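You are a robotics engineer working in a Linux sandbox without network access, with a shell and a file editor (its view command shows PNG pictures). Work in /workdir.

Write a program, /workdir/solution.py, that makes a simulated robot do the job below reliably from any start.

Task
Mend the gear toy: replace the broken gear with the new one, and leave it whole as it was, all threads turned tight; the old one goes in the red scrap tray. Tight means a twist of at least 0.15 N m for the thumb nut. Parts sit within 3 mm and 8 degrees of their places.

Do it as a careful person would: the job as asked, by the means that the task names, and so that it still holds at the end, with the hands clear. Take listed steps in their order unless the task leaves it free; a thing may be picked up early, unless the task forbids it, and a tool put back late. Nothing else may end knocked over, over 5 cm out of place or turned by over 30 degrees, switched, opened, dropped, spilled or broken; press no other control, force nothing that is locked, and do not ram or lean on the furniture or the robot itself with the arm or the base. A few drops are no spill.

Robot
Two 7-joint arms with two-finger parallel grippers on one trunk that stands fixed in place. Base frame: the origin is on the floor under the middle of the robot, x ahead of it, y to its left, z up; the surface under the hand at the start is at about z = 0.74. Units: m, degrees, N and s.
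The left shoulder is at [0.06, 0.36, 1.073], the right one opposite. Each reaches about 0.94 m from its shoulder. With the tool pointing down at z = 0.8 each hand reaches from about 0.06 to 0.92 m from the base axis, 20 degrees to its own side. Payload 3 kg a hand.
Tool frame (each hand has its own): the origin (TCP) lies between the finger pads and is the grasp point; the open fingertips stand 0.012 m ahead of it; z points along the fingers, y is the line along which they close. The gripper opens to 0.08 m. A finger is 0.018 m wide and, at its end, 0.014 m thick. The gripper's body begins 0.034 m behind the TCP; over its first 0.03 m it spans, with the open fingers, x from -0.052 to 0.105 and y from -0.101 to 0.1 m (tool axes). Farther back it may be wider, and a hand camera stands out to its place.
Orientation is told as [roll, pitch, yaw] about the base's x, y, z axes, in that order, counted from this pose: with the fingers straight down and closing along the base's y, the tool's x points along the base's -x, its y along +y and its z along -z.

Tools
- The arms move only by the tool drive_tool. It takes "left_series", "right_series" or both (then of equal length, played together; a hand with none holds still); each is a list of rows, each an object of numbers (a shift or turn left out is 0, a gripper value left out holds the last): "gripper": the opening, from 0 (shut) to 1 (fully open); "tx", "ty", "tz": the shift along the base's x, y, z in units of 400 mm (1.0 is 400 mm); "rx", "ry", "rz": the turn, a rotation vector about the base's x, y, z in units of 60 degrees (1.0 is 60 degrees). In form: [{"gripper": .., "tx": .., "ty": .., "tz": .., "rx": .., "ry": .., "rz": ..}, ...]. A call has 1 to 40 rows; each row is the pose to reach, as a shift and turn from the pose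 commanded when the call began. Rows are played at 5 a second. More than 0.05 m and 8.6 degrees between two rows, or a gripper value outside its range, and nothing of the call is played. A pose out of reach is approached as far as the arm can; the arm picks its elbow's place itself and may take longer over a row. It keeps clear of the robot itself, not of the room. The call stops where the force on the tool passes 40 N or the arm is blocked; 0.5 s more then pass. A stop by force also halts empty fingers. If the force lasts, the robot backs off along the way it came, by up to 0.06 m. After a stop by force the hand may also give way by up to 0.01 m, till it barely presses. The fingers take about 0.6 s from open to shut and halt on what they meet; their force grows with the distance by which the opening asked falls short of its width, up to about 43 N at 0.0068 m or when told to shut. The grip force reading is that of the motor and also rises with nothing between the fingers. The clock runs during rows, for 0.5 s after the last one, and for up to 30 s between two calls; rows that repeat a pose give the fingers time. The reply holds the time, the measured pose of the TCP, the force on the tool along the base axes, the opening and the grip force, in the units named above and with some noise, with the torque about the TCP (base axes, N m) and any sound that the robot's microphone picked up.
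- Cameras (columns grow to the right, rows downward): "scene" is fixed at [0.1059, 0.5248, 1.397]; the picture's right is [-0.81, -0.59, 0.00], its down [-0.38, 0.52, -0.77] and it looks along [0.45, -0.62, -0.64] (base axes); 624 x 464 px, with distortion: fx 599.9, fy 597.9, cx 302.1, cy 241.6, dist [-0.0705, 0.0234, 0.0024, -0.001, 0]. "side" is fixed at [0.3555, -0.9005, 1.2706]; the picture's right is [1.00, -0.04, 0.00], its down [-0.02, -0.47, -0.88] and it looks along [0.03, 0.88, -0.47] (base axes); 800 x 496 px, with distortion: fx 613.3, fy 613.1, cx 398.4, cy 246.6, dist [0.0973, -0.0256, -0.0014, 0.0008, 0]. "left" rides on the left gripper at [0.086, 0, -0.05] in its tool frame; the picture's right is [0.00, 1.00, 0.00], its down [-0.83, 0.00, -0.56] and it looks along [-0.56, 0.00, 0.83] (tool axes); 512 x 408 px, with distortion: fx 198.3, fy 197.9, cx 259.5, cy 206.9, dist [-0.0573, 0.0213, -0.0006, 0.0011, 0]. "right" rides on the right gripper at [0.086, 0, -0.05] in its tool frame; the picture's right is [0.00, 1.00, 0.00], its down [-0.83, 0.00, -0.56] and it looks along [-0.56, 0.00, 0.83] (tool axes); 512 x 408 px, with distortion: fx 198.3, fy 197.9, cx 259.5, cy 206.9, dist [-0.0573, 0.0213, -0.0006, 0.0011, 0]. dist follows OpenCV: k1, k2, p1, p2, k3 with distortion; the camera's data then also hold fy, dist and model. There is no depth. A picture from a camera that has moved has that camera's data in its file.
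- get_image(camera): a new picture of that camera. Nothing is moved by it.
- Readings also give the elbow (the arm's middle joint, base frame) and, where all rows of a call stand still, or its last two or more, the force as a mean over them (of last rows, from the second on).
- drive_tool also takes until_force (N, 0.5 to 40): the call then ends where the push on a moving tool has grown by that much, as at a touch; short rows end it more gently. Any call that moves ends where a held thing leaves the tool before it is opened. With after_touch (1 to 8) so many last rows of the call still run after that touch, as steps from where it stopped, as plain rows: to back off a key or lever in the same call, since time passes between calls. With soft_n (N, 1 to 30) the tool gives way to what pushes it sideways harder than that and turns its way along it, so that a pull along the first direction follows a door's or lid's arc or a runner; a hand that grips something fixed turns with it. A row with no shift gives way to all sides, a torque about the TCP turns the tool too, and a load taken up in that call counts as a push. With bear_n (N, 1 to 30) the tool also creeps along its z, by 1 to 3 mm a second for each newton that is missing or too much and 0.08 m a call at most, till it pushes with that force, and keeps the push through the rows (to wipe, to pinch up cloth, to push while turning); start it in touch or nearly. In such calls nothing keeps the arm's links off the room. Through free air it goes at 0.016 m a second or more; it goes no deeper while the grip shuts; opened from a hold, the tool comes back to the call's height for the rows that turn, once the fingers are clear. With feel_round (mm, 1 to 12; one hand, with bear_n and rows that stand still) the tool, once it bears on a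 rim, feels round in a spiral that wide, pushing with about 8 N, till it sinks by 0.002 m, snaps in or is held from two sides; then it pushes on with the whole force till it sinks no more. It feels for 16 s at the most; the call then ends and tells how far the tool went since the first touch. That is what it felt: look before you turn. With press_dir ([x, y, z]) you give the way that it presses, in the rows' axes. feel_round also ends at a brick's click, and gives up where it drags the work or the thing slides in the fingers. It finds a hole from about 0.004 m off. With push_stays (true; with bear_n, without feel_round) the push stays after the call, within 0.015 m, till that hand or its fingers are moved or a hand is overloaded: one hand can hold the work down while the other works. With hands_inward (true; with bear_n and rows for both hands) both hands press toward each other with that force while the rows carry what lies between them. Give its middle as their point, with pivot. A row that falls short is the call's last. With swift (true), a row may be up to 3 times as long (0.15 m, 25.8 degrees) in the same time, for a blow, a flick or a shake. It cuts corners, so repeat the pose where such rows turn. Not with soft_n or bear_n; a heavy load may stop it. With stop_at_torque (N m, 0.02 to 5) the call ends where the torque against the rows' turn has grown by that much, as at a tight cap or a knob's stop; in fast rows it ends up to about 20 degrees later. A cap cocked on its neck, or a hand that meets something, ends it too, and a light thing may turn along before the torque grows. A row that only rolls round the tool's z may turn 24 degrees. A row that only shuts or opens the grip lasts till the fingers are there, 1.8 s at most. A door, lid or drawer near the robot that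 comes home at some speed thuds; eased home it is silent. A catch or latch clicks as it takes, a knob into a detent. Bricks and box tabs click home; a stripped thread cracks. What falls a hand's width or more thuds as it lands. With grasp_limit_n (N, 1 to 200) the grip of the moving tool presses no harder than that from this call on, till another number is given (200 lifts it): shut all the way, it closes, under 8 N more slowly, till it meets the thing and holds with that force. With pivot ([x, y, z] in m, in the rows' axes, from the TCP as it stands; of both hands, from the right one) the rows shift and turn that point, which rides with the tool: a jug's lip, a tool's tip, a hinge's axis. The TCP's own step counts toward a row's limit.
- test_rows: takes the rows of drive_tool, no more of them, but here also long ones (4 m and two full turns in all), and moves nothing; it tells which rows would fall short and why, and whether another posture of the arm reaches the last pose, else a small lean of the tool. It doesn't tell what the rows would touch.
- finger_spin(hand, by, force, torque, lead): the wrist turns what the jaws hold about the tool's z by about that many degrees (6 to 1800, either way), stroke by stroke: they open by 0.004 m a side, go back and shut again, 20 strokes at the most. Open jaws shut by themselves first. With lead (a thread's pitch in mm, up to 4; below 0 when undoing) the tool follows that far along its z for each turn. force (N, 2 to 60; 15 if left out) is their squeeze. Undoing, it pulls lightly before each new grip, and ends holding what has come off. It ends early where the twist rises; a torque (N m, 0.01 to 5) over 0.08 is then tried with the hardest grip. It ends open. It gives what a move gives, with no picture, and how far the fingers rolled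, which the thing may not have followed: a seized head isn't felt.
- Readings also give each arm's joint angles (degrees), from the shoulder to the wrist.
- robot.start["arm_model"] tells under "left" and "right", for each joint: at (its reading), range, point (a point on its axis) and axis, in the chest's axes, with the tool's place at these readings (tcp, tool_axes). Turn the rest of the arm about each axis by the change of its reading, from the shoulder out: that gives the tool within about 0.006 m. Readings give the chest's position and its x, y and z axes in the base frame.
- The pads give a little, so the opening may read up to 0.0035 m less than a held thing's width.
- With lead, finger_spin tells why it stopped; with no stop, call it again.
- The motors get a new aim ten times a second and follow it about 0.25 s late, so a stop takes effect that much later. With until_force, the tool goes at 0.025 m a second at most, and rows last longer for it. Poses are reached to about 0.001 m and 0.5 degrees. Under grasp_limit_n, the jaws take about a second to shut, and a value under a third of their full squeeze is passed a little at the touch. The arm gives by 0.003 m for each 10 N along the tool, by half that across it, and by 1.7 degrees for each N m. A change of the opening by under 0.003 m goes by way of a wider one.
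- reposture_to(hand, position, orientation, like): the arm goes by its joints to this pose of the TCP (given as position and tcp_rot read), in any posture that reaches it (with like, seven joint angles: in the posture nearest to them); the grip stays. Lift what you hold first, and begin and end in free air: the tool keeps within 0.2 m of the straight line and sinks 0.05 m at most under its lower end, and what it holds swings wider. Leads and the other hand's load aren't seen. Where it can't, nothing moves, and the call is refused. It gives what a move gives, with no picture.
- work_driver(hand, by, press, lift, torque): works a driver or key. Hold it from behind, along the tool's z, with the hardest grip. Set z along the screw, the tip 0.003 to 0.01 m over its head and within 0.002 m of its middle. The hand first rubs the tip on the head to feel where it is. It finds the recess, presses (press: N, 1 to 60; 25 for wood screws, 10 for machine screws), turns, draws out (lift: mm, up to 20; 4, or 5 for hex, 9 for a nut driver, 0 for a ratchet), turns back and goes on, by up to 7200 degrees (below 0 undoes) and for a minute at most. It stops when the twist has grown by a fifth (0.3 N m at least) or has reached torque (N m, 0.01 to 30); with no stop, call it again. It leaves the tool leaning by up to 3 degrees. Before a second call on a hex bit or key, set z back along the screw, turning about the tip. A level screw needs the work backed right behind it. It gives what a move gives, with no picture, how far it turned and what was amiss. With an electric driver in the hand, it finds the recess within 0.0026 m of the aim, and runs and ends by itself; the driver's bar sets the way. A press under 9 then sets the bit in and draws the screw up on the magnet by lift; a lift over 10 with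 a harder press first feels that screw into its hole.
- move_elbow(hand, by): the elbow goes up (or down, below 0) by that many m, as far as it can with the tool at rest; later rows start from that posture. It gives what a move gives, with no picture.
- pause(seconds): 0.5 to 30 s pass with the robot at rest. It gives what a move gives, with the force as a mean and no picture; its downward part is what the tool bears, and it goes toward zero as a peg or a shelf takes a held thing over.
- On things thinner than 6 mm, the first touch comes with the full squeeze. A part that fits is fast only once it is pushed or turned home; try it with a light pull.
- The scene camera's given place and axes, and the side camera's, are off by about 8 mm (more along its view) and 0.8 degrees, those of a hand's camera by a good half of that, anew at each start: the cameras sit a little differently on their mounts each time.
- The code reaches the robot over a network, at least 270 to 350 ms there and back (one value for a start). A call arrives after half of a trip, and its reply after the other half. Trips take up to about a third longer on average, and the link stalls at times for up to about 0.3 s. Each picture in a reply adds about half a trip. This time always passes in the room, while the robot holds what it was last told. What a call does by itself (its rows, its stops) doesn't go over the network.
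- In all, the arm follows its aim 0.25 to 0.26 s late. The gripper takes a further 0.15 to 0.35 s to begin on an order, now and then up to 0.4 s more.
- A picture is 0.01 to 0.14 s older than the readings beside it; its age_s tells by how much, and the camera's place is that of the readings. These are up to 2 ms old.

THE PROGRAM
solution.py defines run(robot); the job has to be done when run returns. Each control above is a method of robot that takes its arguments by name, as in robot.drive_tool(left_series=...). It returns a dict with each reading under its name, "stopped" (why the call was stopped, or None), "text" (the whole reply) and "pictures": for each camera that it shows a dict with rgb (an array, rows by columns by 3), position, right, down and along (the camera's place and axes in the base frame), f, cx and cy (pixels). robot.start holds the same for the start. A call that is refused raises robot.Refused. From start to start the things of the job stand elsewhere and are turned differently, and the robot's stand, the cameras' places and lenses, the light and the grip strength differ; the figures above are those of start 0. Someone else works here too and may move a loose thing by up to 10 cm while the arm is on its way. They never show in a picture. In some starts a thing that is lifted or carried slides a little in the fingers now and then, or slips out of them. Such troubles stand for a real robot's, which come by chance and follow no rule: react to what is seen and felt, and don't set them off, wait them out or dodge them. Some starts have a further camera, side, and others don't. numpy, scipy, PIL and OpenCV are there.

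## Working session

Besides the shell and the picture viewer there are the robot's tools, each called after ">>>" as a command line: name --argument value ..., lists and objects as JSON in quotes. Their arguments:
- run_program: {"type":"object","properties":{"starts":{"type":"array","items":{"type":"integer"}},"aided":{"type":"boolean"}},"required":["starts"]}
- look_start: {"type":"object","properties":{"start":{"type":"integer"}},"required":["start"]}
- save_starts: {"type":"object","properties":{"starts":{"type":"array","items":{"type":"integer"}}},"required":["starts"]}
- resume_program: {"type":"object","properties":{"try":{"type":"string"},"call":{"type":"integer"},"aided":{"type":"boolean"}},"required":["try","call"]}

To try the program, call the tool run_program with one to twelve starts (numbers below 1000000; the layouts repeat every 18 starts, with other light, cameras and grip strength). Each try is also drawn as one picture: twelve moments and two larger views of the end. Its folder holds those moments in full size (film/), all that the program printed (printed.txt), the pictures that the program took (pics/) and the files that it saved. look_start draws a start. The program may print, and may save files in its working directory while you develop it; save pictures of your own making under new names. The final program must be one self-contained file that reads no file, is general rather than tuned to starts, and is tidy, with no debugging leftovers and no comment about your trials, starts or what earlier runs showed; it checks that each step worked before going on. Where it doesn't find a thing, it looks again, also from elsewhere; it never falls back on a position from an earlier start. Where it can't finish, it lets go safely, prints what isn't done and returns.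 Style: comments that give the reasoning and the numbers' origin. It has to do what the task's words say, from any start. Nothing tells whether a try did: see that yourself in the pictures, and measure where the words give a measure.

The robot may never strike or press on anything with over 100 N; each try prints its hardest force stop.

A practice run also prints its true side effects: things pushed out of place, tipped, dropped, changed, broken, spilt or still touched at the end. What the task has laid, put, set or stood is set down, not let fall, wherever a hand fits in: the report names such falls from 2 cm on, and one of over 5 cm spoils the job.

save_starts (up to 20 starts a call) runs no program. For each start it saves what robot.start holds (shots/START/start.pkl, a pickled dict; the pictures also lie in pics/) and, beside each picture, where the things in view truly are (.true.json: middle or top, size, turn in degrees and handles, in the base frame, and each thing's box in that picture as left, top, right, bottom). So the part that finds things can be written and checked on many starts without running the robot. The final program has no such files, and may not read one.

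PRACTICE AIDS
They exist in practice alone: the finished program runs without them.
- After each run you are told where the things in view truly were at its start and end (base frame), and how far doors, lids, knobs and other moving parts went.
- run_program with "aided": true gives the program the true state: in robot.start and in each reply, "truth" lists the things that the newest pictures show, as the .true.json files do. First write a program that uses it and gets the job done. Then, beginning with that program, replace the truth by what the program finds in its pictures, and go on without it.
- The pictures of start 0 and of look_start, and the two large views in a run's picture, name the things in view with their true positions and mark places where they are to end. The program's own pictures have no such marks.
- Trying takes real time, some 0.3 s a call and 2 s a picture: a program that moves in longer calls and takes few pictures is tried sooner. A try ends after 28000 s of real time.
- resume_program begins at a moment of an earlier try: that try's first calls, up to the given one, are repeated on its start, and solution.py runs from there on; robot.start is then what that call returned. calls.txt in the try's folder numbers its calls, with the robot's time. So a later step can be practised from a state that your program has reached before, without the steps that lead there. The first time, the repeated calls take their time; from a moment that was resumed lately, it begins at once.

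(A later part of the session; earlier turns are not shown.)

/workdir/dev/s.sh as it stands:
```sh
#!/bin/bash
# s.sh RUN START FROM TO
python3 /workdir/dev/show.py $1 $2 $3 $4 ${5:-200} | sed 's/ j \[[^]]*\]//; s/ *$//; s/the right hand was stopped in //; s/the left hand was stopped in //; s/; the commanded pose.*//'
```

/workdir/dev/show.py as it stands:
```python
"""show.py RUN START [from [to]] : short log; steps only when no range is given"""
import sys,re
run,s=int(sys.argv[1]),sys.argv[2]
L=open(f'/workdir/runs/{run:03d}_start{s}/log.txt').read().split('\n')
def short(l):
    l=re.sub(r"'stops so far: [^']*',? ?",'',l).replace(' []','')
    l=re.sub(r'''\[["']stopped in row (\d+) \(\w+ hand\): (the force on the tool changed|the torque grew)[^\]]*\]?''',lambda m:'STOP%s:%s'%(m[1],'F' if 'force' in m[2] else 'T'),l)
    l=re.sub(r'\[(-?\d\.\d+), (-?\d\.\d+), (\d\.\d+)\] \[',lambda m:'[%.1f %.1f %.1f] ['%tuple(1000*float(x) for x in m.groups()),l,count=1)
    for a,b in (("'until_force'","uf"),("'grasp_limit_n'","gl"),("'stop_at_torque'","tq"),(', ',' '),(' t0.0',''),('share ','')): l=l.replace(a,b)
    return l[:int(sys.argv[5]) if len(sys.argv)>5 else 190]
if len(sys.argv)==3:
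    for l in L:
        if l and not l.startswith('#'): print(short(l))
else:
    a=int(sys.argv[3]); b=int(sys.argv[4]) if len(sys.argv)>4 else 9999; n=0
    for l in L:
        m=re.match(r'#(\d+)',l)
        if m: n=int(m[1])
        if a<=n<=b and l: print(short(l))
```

```bash
cd /workdir; dev/s.sh 46 119 66 135 175 | grep -v "^#[0-9]* pic" | cut -c1-175 | awk '!/uf: 6/' | head -75
```

```text
#70 170s l x2 [363.4 -218.1 818.0] [0.2 -18.0 -67.2] w 0.0211 F [0.22 0.09 0.07] Tz -0.03 {gl: 200}
#71 173s l x9 [364.9 -219.3 851.9] [0.2 -18.0 -67.1] w 0.0211 F [0.4 -0.1 0.7] Tz 0.02  ['heard: pop']
#72 174s l x2 [361.0 -189.2 852.9] [0.2 -18.0 -67.1] w 0.0211 F [0.2 -0.3 0.1] Tz -0.01
#73 175s r x3 [377.3 -322.0 866.7] [-0.1 -32.2 96.6] w 0.0149 F [-0.7 0.4 -0.3] Tz 0.02
#74 180s r x14 [381.1 -630.8 932.3] [0.2 -0.2 49.8] w 0.0149 F [0.2 0.1 -0.3] Tz 0.0
#75 183s l x13 [325.2 -74.0 789.7] [0.2 -17.7 -67.4] w 0.0211 F [0.0 0.3 0.5] Tz 0.02
   hold crank 0.53 in tool [ 5.4 -0.1 19.7] was [ 5.7  0.  20.2] turned [0.  1.4 0.5] (325.5 -74.8 769.3 y-68.0 t1.8) TRUE [0.33 -0.085] y-68.0 t0 z[0.769 0.813]
#77 186s l x5 [324.2 -73.5 775.3] [0.2 -19.4 -66.4] w 0.0211 F [0.1 0.2 0.3] Tz 0.0 {uf: 3}
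#78 187s l x12 [324.1 -73.6 769.9] [0.2 -19.4 -66.4] w 0.0211 F [1.2 0.6 -0.6] Tz 0.02 {uf: 2} STOP5:F
#79 189s l x1 [324.1 -73.7 769.9] [0.2 -19.4 -66.4] w 0.0372 F [-0.03 -0.14 0.01] Tz -0.05
#80 190s l x4 [318.0 -59.7 813.6] [0.2 -19.4 -66.4] w 0.0372 F [-0.2 0.4 0.3] Tz -0.02
   measure crank False 0.22 0.28 0.26 0.25 (324.7 -75.0 749.0 y-67.0) change (0.0 0.0 0.0 y-0.0) TRUE [0.336 -0.098] y-61.0 t44 z[0.734 0.796]
!! Trying again: the crank isn't where it was.
#82 193s l x5 [317.9 -59.2 878.0] [0.2 -19.4 -66.5] w 0.0372 F [-0.1 0.4 0.6] Tz 0.03
#83 195s l x4 [316.3 -60.0 980.4] [0.1 -19.5 -66.4] w 0.0372 F [0.3 -0.8 0.4] Tz 0.0
#84 196s r x3 [380.7 -629.7 981.0] [0.2 -0.1 49.8] w 0.0149 F [-1.1 -0.9 -0.4] Tz 0.03
#85 reposture left [0.4059 -0.0646 1.098]
#86 reposture right [0.4095 -0.5323 1.0503]
#87 207s l x11 [324.3 -72.7 1019.0] [-0.1 15.3 -0.1] w 0.0799 F [-1.2 -0.5 0.1] Tz 0.0
#89 211s l x10 [331.1 -90.0 865.0] [-0.1 0.0 11.1] w 0.0799 F [0.2 -0.3 0.5] Tz 0.01
#91 215s l x10 [331.1 -90.8 864.0] [0.1 0.0 -103.9] w 0.0799 F [0.1 -0.3 0.7] Tz -0.01
#93 218s l x9 [331.2 -89.3 864.1] [0.1 0.1 141.0] w 0.0799 F [0.3 0.4 -0.7] Tz -0.03
   lie crank 0.81 0.81 0.81 0.80 0.81 0.81 0.81 -> 0.81 (324.7 -78.0 755.8 y-61.5 t42.8) near (330.9 -89.2 749.0 y-70.4) TRUE [0.336 -0.098] y-61.0 t44 z[0.734 0.796]
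   recognise crank True (324.7 -78.0 755.8 y-61.5 t42.8)TRUE [0.336 -0.098] y-61.0 t44 z[0.734 0.796]
   grip crank left lean part -53 world -10 h 30 w 21 resid 0 awk 0.2
#95 227s l x7 [329.1 -87.6 828.7] [-0.1 9.9 119.7] w 0.0366 F [-0.4 -0.1 0.6] Tz -0.01
   measure crank True 0.65 (325.0 -78.1 756.3 y-61.5 t42.8) change (-0.2 0.2 0.5 y0.0) TRUE [0.336 -0.098] y-61.0 t44 z[0.734 0.796]
   measure crank True 0.65 (325.0 -78.1 756.3 y-61.5 t42.8) change (-0.2 0.2 0.5 y0.0) TRUE [0.336 -0.098] y-61.0 t44 z[0.734 0.796]
#101 236s l x2 [333.7 -95.5 784.5] [-0.1 10.4 119.8] w 0.0208 F [-0.19 0.17 -0.07] Tz -0.02 {gl: 25}
#102 238s l x5 [333.7 -95.2 802.0] [-0.1 10.4 119.8] w 0.0208 F [0.9 0.6 -0.1] Tz -0.05 {uf: 3}
#103 243s l x13 [329.8 22.4 802.6] [0.1 0.0 -98.1] w 0.0208 F [0.0 0.4 -0.1] Tz 0.0
#104 247s l x12 [330.2 22.7 802.4] [-0.2 53.3 -30.9] w 0.0208 F [-0.2 -0.2 0.0] Tz -0.06
   hold crank 0.58 in tool [-24.7   0.   23.3] was [-24.2  -0.1  24.3] turned [ 0.1 -1.1 -0.6] (326.8 24.7 768.7 y148.7 t1.1) TRUE [0.317 0.03] y151.0 t2 z[0.768 0.813]
#106 249s l x4 [328.8 23.5 788.0] [-0.9 54.2 -31.1] w 0.0208 F [-0.5 0.3 0.1] Tz -0.03 {uf: 3}
#107 250s l x12 [328.1 23.1 783.4] [-0.9 54.2 -31.1] w 0.0208 F [0.3 0.9 -0.2] Tz -0.03 {uf: 2} STOP4:F
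#108 252s l x1 [328.1 23.2 783.4] [-0.9 54.2 -31.1] w 0.0369 F [-0.25 0.06 0.09] Tz 0.01
#109 253s l x4 [360.9 4.2 810.4] [-0.9 54.2 -31.1] w 0.0369 F [-0.6 0.6 0.3] Tz 0.03
   measure crank False 0.44 0.45 0.44 0.18 (324.1 25.1 749.0 y149.0) change (0.0 -0.0 0.0 y-0.0) TRUE [0.3 0.032] y143.0 t42 z[0.733 0.798]
!! Trying again: the crank isn't where it was.
#111 256s l x5 [359.9 4.0 879.0] [-0.9 54.2 -31.1] w 0.0369 F [-0.1 -0.3 -0.6] Tz 0.01
#112 261s l x19 [465.5 470.2 928.2] [-0.1 0.0 34.7] w 0.0369 F [0.1 0.4 -0.4] Tz 0.03
#113 267s r x27 [324.9 25.2 1018.7] [0.0 15.0 0.2] w 0.0798 F [0.2 -0.3 -0.5] Tz 0.01
#115 272s r x11 [304.0 29.3 863.2] [0.1 0.0 -12.4] w 0.0798 F [-0.4 0.2 0.2] Tz -0.02
#117 275s r x10 [303.6 28.0 865.9] [-0.1 -0.1 102.8] w 0.0798 F [0.3 -0.3 0.3] Tz 0.03
#119 278s r x10 [304.2 28.0 863.8] [-0.1 0.0 -141.9] w 0.0798 F [0.0 -0.6 -1.0] Tz -0.01
   lie crank 0.92 0.93 0.93 0.92 0.93 0.93 0.93 -> 0.93 (320.7 25.4 755.4 y142.7 t42.2) near (304.2 28.6 749.0 y154.3) TRUE [0.3 0.032] y143.0 t42 z[0.733 0.798]
   recognise crank True (320.7 25.4 755.4 y142.7 t42.2)TRUE [0.3 0.032] y143.0 t42 z[0.733 0.798]
   grip crank left lean part -24 world 18 h 4 w 21 resid 0 awk 0.1
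#121 289s r x17 [479.0 -358.4 929.5] [0.1 0.1 160.1] w 0.0798 F [-0.1 -0.5 -0.1] Tz 0.03
#122 295s l x26 [303.0 25.8 809.5] [-0.2 -18.0 -7.3] w 0.0369 F [-0.1 0.0 -0.4] Tz 0.0
   measure crank True 0.68 (321.9 25.5 755.0 y142.7 t42.2) change (-0.5 -0.5 -1.1 y0.0) TRUE [0.3 0.032] y143.0 t42 z[0.733 0.798]
   measure crank True 0.68 (321.9 25.5 755.0 y142.7 t42.2) change (-0.5 -0.5 -1.1 y0.0) TRUE [0.3 0.032] y143.0 t42 z[0.733 0.798]
#128 304s l x2 [316.6 26.2 763.6] [0.1 -17.9 -7.9] w 0.0211 F [0.48 0.09 1.04] Tz 0.02 {gl: 25}
#129 306s l x5 [316.9 25.4 779.6] [0.1 -17.9 -7.9] w 0.0211 F [0.4 0.2 -0.1] Tz 0.03 {uf: 3}
!! Trying again: there is no room for the crank.
#130 330s l x4 [316.9 25.4 779.6] [0.1 -17.9 -7.9] w 0.0211 F [-0.03 0.03 -0.12] Tz 0.01
#131 332s l x6 [316.4 28.1 879.6] [0.1 -17.9 -7.9] w 0.0211 F [-1.0 -0.5 0.0] Tz -0.06
!! Trying again: there is no room for the crank.
#132 360s l x4 [316.5 28.0 879.5] [0.1 -17.9 -7.9] w 0.0211 F [-0.01 0.15 0.0] Tz -0.01
!! Trying again: there is no room for the crank.
#133 384s l x4 [316.5 28.0 879.5] [0.1 -17.9 -7.9] w 0.0211 F [0.08 0.1 -0.13] Tz -0.01
!! Trying again: there is no room for the crank.
#134 414s l x4 [316.5 28.0 879.5] [0.1 -17.9 -7.9] w 0.0209 F [-0.27 0.09 -0.03] Tz 0.03
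!! Trying again: there is no room for the crank.
#135 444s l x4 [316.5 28.1 879.5] [0.1 -17.9 -7.9] w 0.0209 F [-0.15 -0.06 -0.14] Tz -0.02
!! GAVE UP at 2 pull off the crank there is no room for the crank
```

```bash
cd /workdir; ls dev dev/src; wc -l dev/src/*.py; ls runs | tail -15
```

```text
dev:
a.png
arms.py
around.sh
b.png
baseres.npy
build.py
c.png
col.py
e1.py
e2.py
e3.py
e4.py
e5.py
ed.py
harness.py
holds.py
lay.py
layouts.pkl
lib0.py
liesets.py
m_left.png
m_right.png
m_scene.png
m_side.png
mont.py
mount15.pkl
mounts36.pkl
mounts36b.pkl
s.sh
show.py
src
src_037
src_039
src_040
src_044
summ.py
sumup.py
t1.py
t10.py
t11.py
t12.py
t13.py
t2.py
t3.py
t4.py
t5.py
t6.py
t7.py
t8.py
t9.py
tile.py
vt.py
vv.py
x_cal.py
x_drop.py
x_seat.py
x_torque.py
z.png

dev/src:
p1_geometry.py
p2_shapes.py
p3_vision.py
p4_hand.py
p5_room.py
p6_bench.py
p7_job.py
  101 dev/src/p1_geometry.py
  103 dev/src/p2_shapes.py
  382 dev/src/p3_vision.py
  231 dev/src/p4_hand.py
  167 dev/src/p5_room.py
  531 dev/src/p6_bench.py
  376 dev/src/p7_job.py
 1891 total
045_start50
045_start51
045_start53
046_start108
046_start109
046_start112
046_start114
046_start115
046_start118
046_start119
046_start120
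046_start122
046_start123
046_start124
046_start125
```

```bash
cd /workdir; cat dev/src/p5_room.py
```

```text
# ---------------------------------------------------------------------------
# What stands where, and how much room a hand has among it.
# ---------------------------------------------------------------------------

TABLE = 0.74  # from the task
MAT = TABLE + 9 * MM  # the repair mat's top, found by touch
PAD = 6 * MM  # the middles of the finger pads lie this far ahead of the TCP
SLACK = 16 * MM  # how much wider than a part the fingers open for it


def skin(solids, spacing):
    """Points about this far apart all over the solids."""
    points = []
    for solid in solids:
        for a, b, c in solid[ConvexHull(solid).simplices]:
            count = int(max(np.linalg.norm([b - a, c - b, a - c], axis=1)) / spacing) + 1
            i, j = np.tril_indices(count + 1)
            points.append(a + np.outer(i / count, b - a) + np.outer(j / count, c - b))
    points = np.vstack(points)
    return points[np.unique(np.round(points / spacing), axis=0, return_index=True)[1]]


# The gripper's body as the task gives it, with 3 mm to spare, and the wrist above it.
BODY_SKIN = skin([block([-55, 108], [-101, 101], [-64, -31]), rod(55, -200, -64)], 9 * MM)


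@functools.lru_cache(maxsize=None)
def hand_skin(opening_mm):
    return np.vstack([BODY_SKIN, skin(finger_solids(opening_mm * MM), 5 * MM)])


def clearance(obstacles, points, enough):
    """How near the points come to the obstacles, counted up to what is enough."""
    return float(min(obstacles.query(points, distance_upper_bound=enough)[0].min(), enough))


class Thing:
    """Something that lies by itself or rides on a carrier: the toy, the tray or a hand."""

    def __init__(self, name, shape, period):
        self.name, self.shape = name, shape
        self.period = period  # it looks the same when turned by this much; 0 if it is round
        # How far a fit may move it, in mm and degrees: on a level surface, and freely.
        self.sliding = (30, 30, 0, 0, 0, 30 if period else 0)
        self.tumbling = (30, 30, 30, 30, 30, 30 if period else 0)
        self.carrier, self.local = None, None
        self.skin = skin(solids_of(shape), 4 * MM)

    @property
    def pose(self):
        return self.carrier.pose @ self.local if self.carrier else self.local

    def shape_at(self, pose):
        """Its shape with the layers in the order in which they hide each other from above."""
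        return self.shape[::-1 if tilt(pose) > 100 else 1]

    def put(self, pose, carrier=None):
        self.carrier, self.local = carrier, inverse(carrier.pose) @ pose if carrier else pose


class Part(Thing):
    """A part of the toy.

    seat: its pose in the toy. entry: how far above that it first meets a shaft, stud or pin.
    grip: the TCP's height over its underside when it is held upright.
    """

    def __init__(self, name, shape, period, seat, entry=0, grip=30, round_grip=True):
        super().__init__(name, shape, period)
        self.seat, self.entry, self.grip = seat, entry * MM, grip * MM
        self.grip_turns = range(0, 360, 15 if round_grip else 180)
        self.width = np.ptp(self.between(self.grip_pose(0))[:, 1])  # in the grip last chosen

    @property
    def opening(self):
        return self.width + SLACK

    def grip_pose(self, yaw, lean=0):
        """The tool's pose in the part's frame."""
        return tool_pose((0, 0, self.grip), yaw, lean)

    def held_upright(self, grip):
        """Whether a grip is near enough to an upright one to fit the part with it."""
        return abs(tool_lean(grip)) < 10 and apart(grip, np.eye(4)) < 0.005

    def between(self, grip):
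        """The points of the part that shutting fingers would meet, in the tool frame."""
        points = carried(inverse(grip), self.skin)
        x, _, z = points.T
        return points[(np.abs(x) < 0.0105 + 0.3 * np.maximum(-z - 0.004, 0)) & (z < 0.0125)]

    def grips(self):
        """The ways to hold it, as the tool's pose in its frame and the width held.

        A part that lies tipped can also be held with the closing line level and square to its
        axis, wherever the pads meet it first, and then be swung upright about that line.
        """
        for grip in map(self.grip_pose, self.grip_turns):
            yield grip, np.ptp(self.between(grip)[:, 1])
        if tilt(self.pose) < 10:
            return
        yaw = np.degrees(np.arctan2(self.pose[2, 1], self.pose[2, 0]))
        for side, lean, height in itertools.product((-1, 1), range(-45, 26, 7),
                                                    np.arange(0.004, self.skin[:, 2].max(), 0.002)):
            grip = backed(tool_pose((0, 0, height), yaw + 90 + 90 * side,
                                    lean + side * tilt(self.pose)), PAD)
            x, y, z = self.between(grip).T
            met = y[np.hypot(x, z - PAD) < 0.005]
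            if len(met) and np.ptp(y) < min(np.ptp(met) + 0.002, 0.06) and z.min() > -0.03:
                yield grip @ shift(y=(y.min() + y.max()) / 2), np.ptp(y)

    def stance(self, grip):
        """Its pose on a floor at height 0, as nearly upright as the hand lets a grip set it."""
        lean = tool_lean(grip)
        for angle in np.arange(0, abs(lean) + 2, 2) * np.sign(lean):
            pose = turn(*angle * grip[:3, 1])
            pose = raised(pose, -carried(pose, self.skin)[:, 2].min() * bool(angle))
            if abs(lean - angle) < 60 and carried(pose @ grip, BODY_SKIN)[:, 2].min() > 0:
                break
        return pose


class Table:
    """The mat and the things round it that are no part of the job, as seen from above."""

    def __init__(self, views, toy, hidden):
        mat = from_above(views, "mat", MAT, hidden)
        wood = from_above(views, "wood", TABLE, hidden)
        seen = np.isfinite(mat) & np.isfinite(wood)
        bare = cv2.morphologyEx(np.uint8(seen & (mat > 0.5)), cv2.MORPH_OPEN, np.ones((5, 5)))
        # The floor may have the same hue; the mat is the patch that surrounds the toy.
        labels = cv2.connectedComponents(bare, connectivity=4)[1]
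        nearby = labels[(labels > 0) & cells_near(toy, 0.15)]
        if len(nearby) * CELL ** 2 < 0.005:
            raise Trouble("the repair mat isn't in sight")
        bare = np.uint8(labels == np.bincount(nearby).argmax())
        self.mat = cv2.fillConvexPoly(np.zeros_like(bare), cv2.convexHull(cv2.findNonZero(bare)), 1)
        self.front = CELLS[self.mat > 0, 0].min()  # what falls near it may roll off the table
        # Loose things are looked for on the mat and as far off it as they may be moved.
        off_mat = distances_to(self.mat)
        self.area = off_mat < 0.1
        self.heights = np.where(off_mat < 0.004, MAT, TABLE)
        # Parts are set down 10 mm or more from the mat's edge and from whatever else is on it.
        free = cv2.morphologyEx(bare | (self.mat & ~seen), cv2.MORPH_CLOSE, np.ones((5, 5)))
        self.free = distances_to(1 - free) > 0.01
        # What hides the table beyond the mat may be as tall as the leaflet, 0.27 m.
        beyond = CELLS[..., 0] > CELLS[self.mat > 0, 0].mean()
        other = np.uint8(seen & beyond & (wood < 0.15) & (mat < 0.3) & (off_mat > 0.008))
        other = cv2.morphologyEx(other, cv2.MORPH_OPEN, np.ones((9, 9)))
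        rim = (other > cv2.erode(other, np.ones((3, 3)))) & (off_mat < 0.2)
        self.others = np.array([(x, y, z) for x, y in CELLS[rim][::2]
                                for z in np.arange(TABLE, TABLE + 0.27, 0.008)]).reshape(-1, 3)

    def room(self, obstacles):
        """For each cell, how far it is from the obstacles; below 0 where the mat isn't free."""
        taken = np.zeros(CELLS.shape[:2], bool)
        taken[cells_of(obstacles)] = True
        return np.where(self.free, distances_to(taken), -1)

    def below(self, points):
        """How far the lowest of the points is below the mat or the table."""
        return float((self.heights[cells_of(points)] - points[:, 2]).max())

    def rule_out(self, pose):
        self.free &= ~cells_near(pose, 0.02)
```

```bash
cd /workdir; cat dev/src/p6_bench.py
```

```text
# ---------------------------------------------------------------------------
# The work bench: keeping track of the things, and handling any one of them.
# ---------------------------------------------------------------------------

# With this share of its outline on clear edges a thing counts as seen, and as surely seen.
SEEN, SURE = 0.25, 0.5
HOVER = 0.045  # from this far behind its grip, a thing shows whole in front of the fingers
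CARRY_FORCE = 25  # N; some fifty times the weight of any part


def cheapest(choices):
    """Of tuples that begin with a cost, the one with the least."""
    return min(choices, key=lambda choice: choice[0], default=(np.inf,))


def likeliest(choices):
    """Of tuples that begin with a score, the one with the highest."""
    return max(choices, key=lambda choice: choice[0])


class Bench:
    def __init__(self, robot):
        readings = dict(robot.start)
        self.hands = [Hand(robot, side, readings) for side in ("left", "right")]
        self.table = None
        self.toy = Thing("toy", BASE, 360)
        self.tray = Thing("scrap tray", TRAY, 180)
        # The seats' headings are first guesses; they are measured on the toy.
        self.flower = Part("flower wheel", FLOWER, 72, level((0.042, 0, 0.048), 15), 11, 39.5)
        self.crank = Part("crank", CRANK, 360, level((-0.042, 0, 0.048), 15), 11, 19.5, False)
        self.nuts = [Part("thumb nut", NUT, 0, shift(x, 0, 0.045), 11, 15.5)
                     for x in (-0.084, 0.084)]
        self.cover = Part("cover", COVER, 180, shift(z=0.041), 18, 13.5, False)
        self.old_gear, self.new_gear = (
            Part(name, big_gear(colour), 22.5, shift(z=0.019), 14, 20.5)
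            for name, colour in (("broken gear", "cream"), ("new gear", "orange")))
        self.small_gears = [Part(name, small_gear(colour), 30, level((x, 0, 0.019), 15))
                            for name, colour, x in (("crank gear", "red", -0.042),
                                                    ("flower gear", "blue", 0.042))]
        self.parts = [*self.small_gears, self.old_gear, self.cover, *self.nuts,
                      self.crank, self.flower]
        for part in self.parts:
            part.carrier, part.local = self.toy, part.seat
        self.parts.append(self.new_gear)
        self.lost = []  # things that have to be looked for before the work goes on

    def things(self, but=None):
        """All whose place is known, but for one thing and what rides on it."""
        return [thing for thing in [self.toy, self.tray, *self.parts]
                if thing.local is not None and but not in (thing, thing.carrier or thing)
                and (thing.carrier is not self.toy or self.toy.local is not None)]

    def held_by(self, hand):
        return next((part for part in self.parts if part.carrier is hand), None)

    def other(self, hand):
        return self.hands[hand is self.hands[0]]

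    def nearest_hand(self, point):
        """The hand that has a point most nearly in the middle of its reach; a free one first."""
        return min(self.hands,
                   key=lambda hand: abs(hand.polar(point)[0] - 0.5) + bool(self.held_by(hand)))

    # Looking

    def looks(self, thing):
        """A thing's shape, with the parts on it that help to place it and those that hide it."""
        marks = [*self.nuts, self.crank, self.flower]
        if self.cover.carrier is not self.toy:
            marks += self.small_gears
        shape = thing.shape_at(np.eye(4) if thing.local is None else thing.pose)
        for part in self.parts:
            if part.carrier is thing:
                shape += moved(part.shape, part.local, part in marks)
        for part in self.parts:
            if isinstance(part.carrier, Hand) and part is not thing and thing.local is not None:
                shape += moved(part.shape, inverse(thing.pose) @ part.pose, False)
        return shape

    def in_the_way(self, thing=None):
        """The solids of the other things; for a part, which may lie on them, only those like it."""
        mistaken = [None] + [colour for colour, _ in thing.shape] if thing in self.parts else None
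        return [solid for other in self.things(but=thing)
                for colour, solids in moved(other.shape, other.pose)
                if not mistaken or colour in mistaken for solid in solids]

    def sightings(self, views, thing, area, height=MAT):
        """Where in an area a level thing may stand, as (share of outline, pose, colour match)."""
        shape = self.looks(thing)
        found = []
        for match, guess in likely_poses(views, shape, height, thing.period or 10, area,
                                         self.in_the_way(thing)):
            if thing.local is not None:
                # Of the headings that look alike, the one nearest to the last is taken.
                change = heading(guess) - heading(thing.pose)
                period = 180 if thing is self.toy else thing.period or 1
                guess = spun(guess, wrap(change, period) - change)
            if match > 0.12:
                share, pose = likeliest(settle([view], shape, guess, thing.sliding)
                                        for view in views)
                found.append((share, pose if share >= SEEN else guess, match))
        return found

    def measure(self, view, thing):
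        """Correct a thing's pose by a picture from nearby; tells whether it was seen."""
        if tilt(thing.pose) > 1:
            return self.refine(view, thing, (2, 2, 2, 0, 0, 0))
        fits = [settle([view], self.looks(thing), thing.pose, thing.sliding)]
        if fits[0][0] < SURE or apart(fits[0][1], thing.pose) > 4 * MM:
            fits += self.sightings([view], thing, cells_near(thing.pose, 0.11), thing.pose[2, 3])
        # One side of a thing may pass for another, so a place far off has to fit clearly better.
        share, pose = max(fits, key=lambda found: found[0] + 0.2 * (
            found[0] >= SEEN and apart(found[1], thing.pose) < 4 * MM))[:2]
        # A part that fits poorly and isn't where it should be has probably tipped over.
        doubtful = thing in self.parts and apart(pose, thing.pose) > 5 * MM
        if share < (SURE if doubtful else SEEN):
            return False
        thing.put(pose, thing.carrier)
        return True

    def refine(self, view, thing, spread):
        """Correct by a picture the pose of a thing that can only have moved a little."""
        share, pose = settle([view], self.looks(thing), thing.pose, spread)
        if share >= SEEN:
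            thing.put(pose, thing.carrier)
        return share >= SEEN

    def views_round(self, point):
        """Pictures of a point from three sides, as far as there is room for the hand."""
        hand, obstacles = self.nearest_hand(point), self.obstacles()
        radius, direction = hand.polar(point)
        views = []
        for wrist in np.array([115, 0, -115]) * (np.sign(hand.wrist(hand.pose)) or 1):
            poses = [tool_pose(stand, hand.yaw_at(stand, wrist)) for stand in
                     (hand.point_at(radius + off, direction, MAT + 0.115)
                      for off in (0, -0.03, 0.03, -0.06, 0.06, -0.1, 0.1))]
            cost, pose = cheapest((self.awkwardness(hand, pose, 0.08, obstacles) + 0.5 * k, pose)
                                  for k, pose in enumerate(poses))
            if cost < 9:
                self.travel(hand, pose, 0.08)
                views.append(hand.look())
        return views

    def lie_of(self, views, part, near):
        """How a part lies near a pose, any way up, as (share of outline, pose)."""
        # A part that fits nearly as well standing as tipped is taken to stand.
        fits = [(0, near)]
        for height in (MAT, TABLE):
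            for _, guess, _ in self.sightings(views, part, cells_near(near, 0.06), height):
                share, pose = settle(views, part.shape, guess, part.sliding)
                fits.append((1.15 * share, pose))
        guesses = tumbled_poses(views, part.shape, part.period, place(near), self.in_the_way(part))
        for guess in guesses + [likeliest(fits)[1]]:
            share, pose = settle(views, part.shape_at(guess), guess, part.tumbling)
            if carried(pose, part.skin)[:, 2].min() > TABLE - 3 * MM:
                fits.append((share, pose))
        return likeliest(fits)

    def examine(self, part, near):
        """Look closely for a part near a pose; tells whether it was found."""
        views = self.views_round(place(near))
        share, pose = self.lie_of(views, part, near) if len(views) > 1 else (0, near)
        if share < SEEN:
            return False
        # A part belongs to the toy if it is in its seat, and a nut as long as it is on its stud.
        x, y, z = np.abs(place(inverse(self.toy.pose @ part.seat) @ pose))
        if max(x, y, z - part.entry * (part in self.nuts)) < 3 * MM and tilt(pose) < 10:
            part.carrier, part.local = self.toy, part.seat
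        else:
            part.put(pose)
        return True

    def overview(self, hand, point):
        """A picture from high up, leaning so that the camera looks nearly straight down."""
        point = hand.within_reach((*point[:2], 1.02))
        self.travel(hand, tool_pose(point, 0, -15), None if self.held_by(hand) else 0.08)
        return hand.look()

    def overviews(self):
        """Pictures of all the table in reach; a picture spans 0.8 m across and 0.6 m ahead."""
        for x, left, right in ((0.42, 0.16, -0.32), (0.54, 0.05, -0.45), (0.4, 0.35, -0.15)):
            yield [self.overview(hand, (x, y)) for hand, y in zip(self.hands, (left, right))]

    def recognise(self, views, thing):
        """Look for a thing all over the table, the likeliest place first; tells if it was found."""
        def promise(sighting):
            share, pose, match = sighting
            return share + match - (0 if thing.local is None else 2 * apart(pose, thing.pose))

        area = self.table.area if self.table else np.ones(CELLS.shape[:2], bool)
        tried = []
        for share, pose, match in sorted(self.sightings(views, thing, area), key=promise)[::-1]:
            if thing not in self.parts:
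                if share + match > 0.5:
                    thing.put(pose)
                    return True
            elif all(apart(pose, other) > 0.04 for other in tried):
                if self.examine(thing, pose):
                    return True
                tried.append(pose)
        return False

    def find(self, thing):
        """Look from above where a thing was last, and then everywhere."""
        if thing.local is not None:
            last = place(thing.pose)
            if self.recognise([self.overview(self.nearest_hand(last), last)], thing):
                return
        if not any(self.recognise(views, thing) for views in self.overviews()):
            raise Trouble(f"the {thing.name} is nowhere to be seen")

    def survey(self):
        """Find the toy, set the cameras right on it, and then find the mat and the other things."""
        views = next((views for views in self.overviews() if self.recognise(views, self.toy)), None)
        if not views:
            raise Trouble("the toy is nowhere to be seen")
        closer = [view for hand, overview in zip(self.hands[::-1], views[::-1])
                  for view in self.calibrate(hand, overview)]
        for thing in (self.tray, self.new_gear):
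            self.table = Table(views + closer, self.toy.pose, self.in_the_way())
            if not self.recognise(views, thing):
                self.find(thing)
        self.table = Table(views + closer, self.toy.pose, self.in_the_way())

    def calibrate(self, hand, overview):
        """Find how the hand's camera sits, from pictures of the toy at three turns of the wrist.

        The overview's other place tells a turn of the camera from one of the toy.
        """
        views = []
        for wrist, along, height in ((0, 0, 0.19), (-115, -0.04, 0.15), (115, 0.04, 0.14)):
            point = hand.within_reach(carried(self.toy.pose, (along, 0, height)))
            self.travel(hand, tool_pose(point, hand.yaw_at(point, wrist)), 0.08)
            views.append(hand.look())
        hand.cast = np.median([view.cast for view in views], axis=0)
        for view in views + [overview]:
            view.balance(hand.cast)
        pose, _ = fit(views, self.looks(self.toy), self.toy.pose,
                      reaches=(20, 14, 10, 7, 5, 4, 3), calibrate=True)
        for part in (self.crank, self.flower):
            turned, _ = fit(views, part.shape, pose @ part.seat, (0, 0, 0, 0, 0, 30))
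            part.local = part.seat = inverse(pose) @ turned
        shape = self.looks(self.toy)
        if min(fit([view], shape, pose, (0.1, 0.1, 0, 0, 0, 0), (2,))[1] for view in views) < SEEN:
            raise Missing(self.toy)
        overview.mount = views[0].mount
        earlier, share = fit([overview], shape, pose)
        unmoved = share >= SEEN and apart(earlier, pose) < 0.008
        pose, _ = fit(views + [overview] * unmoved, shape, pose, reaches=(5, 3, 2, 2),
                      calibrate=True)
        hand.mount = views[0].mount
        self.toy.put(pose)
        return views

    def dropped(self, hand):
        """The part that has fallen out of a hand's fingers, if one has."""
        part = self.held_by(hand)
        if not part or hand.width > part.width / 2:
            return None
        part.put(level((*place(part.pose)[:2], MAT), heading(part.pose)))
        return part

    def check_hold(self, hand, view):
        """Make sure that the hand still has its part, and see how it sits in the fingers."""
        part = self.held_by(hand)
        if self.dropped(hand):
            raise Missing(part)
        # Between flat pads a part can only slide along them and swing about the closing line.
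        # The cover's ends are too far off to tell how it has slid lengthwise.
        spread = (0 if part is self.cover else 1, 0.3, 1, 0.3, 2, 2)
        shape = moved(part.shape, part.local)
        share, tool = settle([view], shape, view.tool, spread)
        if share < SURE:
            slid = likeliest(settle([view], shape, view.tool @ shift(z=slide) @ turn(y=swing),
                                    spread)
                             for slide in (-0.004, 0.004, 0.008) for swing in (-12, 0, 12))
            share, tool = slid if slid[0] > share + 0.1 else (share, tool)
        if share >= SEEN:
            part.local = inverse(view.tool) @ tool @ part.local

    # Getting about

    def obstacles(self, but=None, more=()):
        points = [carried(thing.pose, thing.skin) for thing in self.things(but)
                  if not isinstance(thing.carrier, Hand)]
        around_mat = self.table.others if self.table else np.zeros((0, 3))
        return cKDTree(np.vstack([around_mat, *points, *more]))

    def make_room(self, hand, goal):
        """Swing the other arm outwards if the way of the hand or its wrist leads near it."""
        other = self.other(hand)
        way = np.vstack([np.linspace(place(backed(hand.pose, back)), place(backed(goal, back)), 8)
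                         for back in (0, Hand.HUB)])[:, :2]
        if np.linalg.norm(way - place(other.pose)[:2], axis=1).min() > 0.36:
            return
        # Each hand sweeps 0.15 m round its TCP; the rest is for the forearms.
        for direction in other.sign * np.arange(-30, 56, 5):
            point = other.point_at(0.42, direction, max(other.pose[2, 3], 0.93))
            if np.linalg.norm(way - point[:2], axis=1).min() > 0.42 and (
                    other.sign * (point[1] - goal[1, 3]) > 0.25):
                break
        wrist = np.clip(other.wrist(other.pose), -Hand.WRIST_ROOM, Hand.WRIST_ROOM)
        other.follow(other.route(tool_pose(point, other.yaw_at(point, wrist)), point[2], 1))

    def travel(self, hand, goal, opening=None, beside=False):
        """Take the lowest way to a pose that leaves 15 mm of room all round; with a part, slowly.

        With beside, the other hand stays, and this one turns before it sets out.
        """
        if not beside:
            self.make_room(hand, goal)
        points = hand_skin(round(max(hand.width, opening or 0) / MM))
        part = self.held_by(hand)
        if part:
            points = np.vstack([points, carried(part.local, part.skin)])
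        obstacles = self.obstacles()
        lowest = max(hand.pose[2, 3], goal[2, 3])
        ways = []
        for height, turn_at in itertools.product(np.arange(lowest, max(lowest, 0.93) + MM, 0.012),
                                                 (0,) if beside else (0.5, 0, 1)):
            poses = sum(hand.route(goal, height, turn_at, fineness=3)[1:-1], [])
            swept = np.vstack([carried(pose, points) for pose in poses] or [[0, 0, 1]])
            room = min(clearance(obstacles, swept, 0.015), swept[:, 2].min() - MAT)
            beyond = any(np.isinf(hand.strain(pose)) for pose in poses[::3])
            ways.append((room - 0.01 * beyond, height, turn_at))
            if ways[-1][0] == 0.015:
                break
        _, height, turn_at = likeliest(ways)
        hand.follow(hand.route(goal, height, turn_at, 0.025 if part else Hand.STEP), opening)

    def come_to(self, hand, thing, pose, opening=None):
        """Bring a hand to a pose in a thing's frame, and see from there that the thing has stayed."""
        for _ in range(3):
            goal = thing.pose @ pose
            if np.isinf(hand.strain(goal)):
                raise Trouble(f"the {thing.name} is out of the {hand.side} hand's reach")
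            self.travel(hand, goal, opening)
            view = hand.look()
            if self.held_by(hand):
                self.check_hold(hand, view)
            if not self.measure(view, thing):
                break
            if apart(goal, thing.pose @ pose) < 0.012:
                return view
            if thing in self.parts:
                raise Trouble(f"the {thing.name} has been moved")  # it may need another grip
        raise Missing(thing)

    # Choosing grips and places

    def awkwardness(self, hand, pose, opening, obstacles):
        """How hard a pose is to come to and how tight; infinite if it can't be taken."""
        strain = max(hand.strain(pose), hand.strain(backed(pose, HOVER)))
        if np.isinf(strain):
            return strain
        points = carried(pose, hand_skin(round(opening / MM)))
        room, below = clearance(obstacles, points, 0.02), self.table.below(points)
        if below > 3 * MM:
            return np.inf
        clash = max(0.004 - room, 2 * (below - MM), 0)
        return strain + ((0.02 - room) / 0.006) ** 2 + (clash / MM) ** 2

    def effort(self, hand, start, goal):
        """A small cost for the way between two poses, to choose among equals."""
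        return apart(start, goal) + abs(hand.wrist(start) - hand.wrist(goal)) / 600

    def best_grip(self, part, targets=()):
        """The hand, and its pose in the part's frame, that best suit the part and a target."""
        obstacles = self.obstacles(but=part)
        choices = []
        for (grip, width), hand in itertools.product(part.grips(), self.hands):
            start = part.pose @ grip
            cost = (self.awkwardness(hand, start, width + SLACK, obstacles)
                    + self.effort(hand, hand.pose, start))
            if cost > cheapest(choices)[0]:
                continue
            # A grip that doesn't suit the target means setting the part down once more.
            again = 15 * bool(targets) + abs(tool_lean(grip)) / 20 + tilt(part.stance(grip)) / 2
            if targets and part.held_upright(grip):
                again = min(again, self.best_target(hand, part, grip, targets, obstacles)[0])
            choices.append((cost + again, hand, grip, width))
        if np.isinf(cheapest(choices)[0]):
            raise Trouble(f"no hand can take the {part.name}")
        _, hand, grip, part.width = cheapest(choices)
        return hand, grip

    def best_target(self, hand, part, grip, targets, obstacles):
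        """Of poses that are all right for a part, the easiest with this grip, with its cost.

        The camera sees most of the toy when it looks along it.
        """
        return cheapest((self.awkwardness(hand, target @ grip, part.opening, obstacles)
                         + (inverse(self.toy.pose) @ target @ grip)[0, 1] ** 2
                         + self.effort(hand, part.pose @ grip, target @ grip), target)
                        for target in targets)

    def parking(self, hand, part, grip, keep_clear=()):
        """The nearest pose on the mat with room to set a part down and take it up again."""
        obstacles = self.obstacles(but=part, more=keep_clear)
        room = self.table.room(obstacles.data[obstacles.data[:, 2] < MAT + 0.07])
        spots = CELLS[::5, ::5][room[::5, ::5] > 0.015]
        outline = part.skin[np.unique(np.round(part.skin[:, :2] / 0.006), axis=0,
                                      return_index=True)[1]]
        stance = part.stance(grip)
        regrip = part.grip_pose(min(part.grip_turns, key=lambda yaw: abs(wrap(yaw - tool_yaw(grip)))))
        options = []
        for angle in range(-180, 180, 15):
            yaw = tool_yaw(part.pose @ grip) - tool_yaw(grip) + angle
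            gaps = room[cells_of(spots[:, None] + carried(turn(z=yaw), outline)[:, :2])].min(1)
            costs = (10 * np.linalg.norm(spots - place(part.pose)[:2], axis=1) + abs(angle) / 200
                     + (np.maximum(0.035 - gaps, 0) / 0.008) ** 2
                     + (np.maximum(self.table.front + 0.1 - spots[:, 0], 0) / 0.05) ** 2)
            options += [(cost, yaw, *spot) for cost, spot in zip(costs[gaps > 0.008],
                                                                 spots[gaps > 0.008])]
        best = np.inf, None
        for cost, yaw, x, y in sorted(options):
            if cost > best[0]:
                break
            pose = level((x, y, MAT), yaw)
            cost += self.effort(hand, part.pose @ grip, pose @ stance @ grip)
            for tool in (pose @ stance @ grip, pose @ regrip):
                if cost + hand.strain(tool) >= best[0]:
                    break
                cost += self.awkwardness(hand, tool, part.opening, obstacles)
            else:
                best = cheapest([best, (cost, pose @ stance)])
        return best

    # Handling

    def take(self, hand, part, force=CARRY_FORCE, grip=FINGERS_DOWN):
        """Shut the fingers on a part, which they centre; gives its pose in the tool frame."""
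        hand.shut(force)
        if abs(hand.width - part.width) > 0.0045:
            hand.open(part.opening)
            hand.back_off(HOVER)
            raise Missing(part)
        local = inverse(hand.pose) @ part.pose
        return shift(y=-(local @ grip)[1, 3]) @ local

    def reach_for(self, hand, part, grip, force=CARRY_FORCE):
        """Go to a part, look at it, or at the toy that it sits in, and grip it."""
        seen = self.toy if part.carrier is self.toy else part
        self.come_to(hand, seen, inverse(seen.pose) @ part.pose @ backed(grip, HOVER), part.opening)
        hand.approach(part.pose @ grip)
        return self.take(hand, part, force, grip)

    def lift(self, hand, part, grip):
        """Take a loose part and lift it straight off; if it drags the toy along, put it back."""
        local = self.reach_for(hand, part, grip)
        start, before = hand.pose, (part.carrier, part.local)
        part.carrier, part.local = hand, local
        # A part that only rubs on its shafts comes on, as the hand gives way at each stop.
        for _ in range(4):
            if not hand.glide(raised(start, part.entry + 0.006), 0.005, until_force=3):
                return
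        hand.glide(start, 0.005, until_force=8)
        part.carrier, part.local = before
        raise Trouble(f"the {part.name} didn't come up")

    def pick_up(self, part, targets=()):
        """Get a loose part into a hand, if possible one that can take it to one of the targets."""
        if not isinstance(part.carrier, Hand):
            hand, grip = self.best_grip(part, targets)
            self.lift(hand, part, grip)
        return part.carrier

    def pick_up_for(self, part, targets):
        """Get a part upright into a hand; gives the hand and the target that it can reach best."""
        for _ in range(3):
            hand = self.pick_up(part, targets)
            grip = inverse(part.local)
            cost, target = self.best_target(hand, part, grip, targets, self.obstacles())
            if np.isfinite(cost) and part.held_upright(grip):
                return hand, target
            self.park(part)
        raise Trouble(f"no grip takes the {part.name} where it has to go")

    def set_down(self, hand, part, pose, carrier=None):
        """Lower a part from over a pose until it stands, let go, and see that it stays upright."""
        goal = pose @ inverse(part.local)
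        hand.glide(raised(goal, 0.005), 0.005, until_force=3)
        touched = hand.push_down(0.02, 2)
        if not touched or hand.pose[2, 3] > goal[2, 3] + 0.008:
            hand.rise(0.03)
            self.table.rule_out(pose)
            raise Trouble(f"the {part.name} found no footing")
        floor = carried(pose, part.skin)[:, 2].min() if tilt(pose) > 1 else pose[2, 3]
        yaw = tool_yaw(hand.pose) - tool_yaw(inverse(part.local))
        part.put(level((*place(part.pose)[:2], floor), yaw), carrier)
        hand.open(part.opening)
        hand.back_off(HOVER)
        if not self.measure(hand.look(), part):
            raise Missing(part)

    def park(self, part, keep_clear=()):
        """Stand a loose part on the mat, out of the way, unless it stands so already."""
        if part.carrier is None and tilt(part.pose) < 1 and part.pose[2, 3] < MAT + MM:
            obstacles = self.obstacles(but=part, more=keep_clear)
            if clearance(obstacles, carried(part.pose, part.skin), 0.02) > 0.008:
                return
        hand = self.pick_up(part)
        cost, pose = self.parking(hand, part, inverse(part.local), keep_clear)
        if np.isinf(cost):
            raise Trouble(f"there is no room for the {part.name}")
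        self.travel(hand, raised(pose @ inverse(part.local), 0.02))
        self.check_hold(hand, hand.look())
        self.set_down(hand, part, pose)

    def clear_hands(self):
        """Let go of whatever is fixed to the toy, lift both hands off, and note what has fallen."""
        for hand in self.hands:
            if self.held_by(hand):
                hand.drive([row()] * 4)  # empty fingers take this long to shut
                self.lost += filter(None, [self.dropped(hand)])
            elif hand.squeezing:
                hand.open(hand.width + 0.008)
            if hand.pose[2, 3] < MAT + 0.12:
                hand.rise(MAT + 0.13 - hand.pose[2, 3])

    def withdraw(self):
        """Lift both hands well above everything on the mat."""
        for hand in self.hands:
            hand.rise(max(0.98 - hand.pose[2, 3], 0), Hand.STEP)

    def unwind(self):
        """Give the arms their first posture back if one of them has got into a bad one."""
        if any(hand.wound_up for hand in self.hands):
            self.withdraw()
            for hand in sorted(self.hands, key=lambda hand: hand.wound_up):
                hand.go_home()
```

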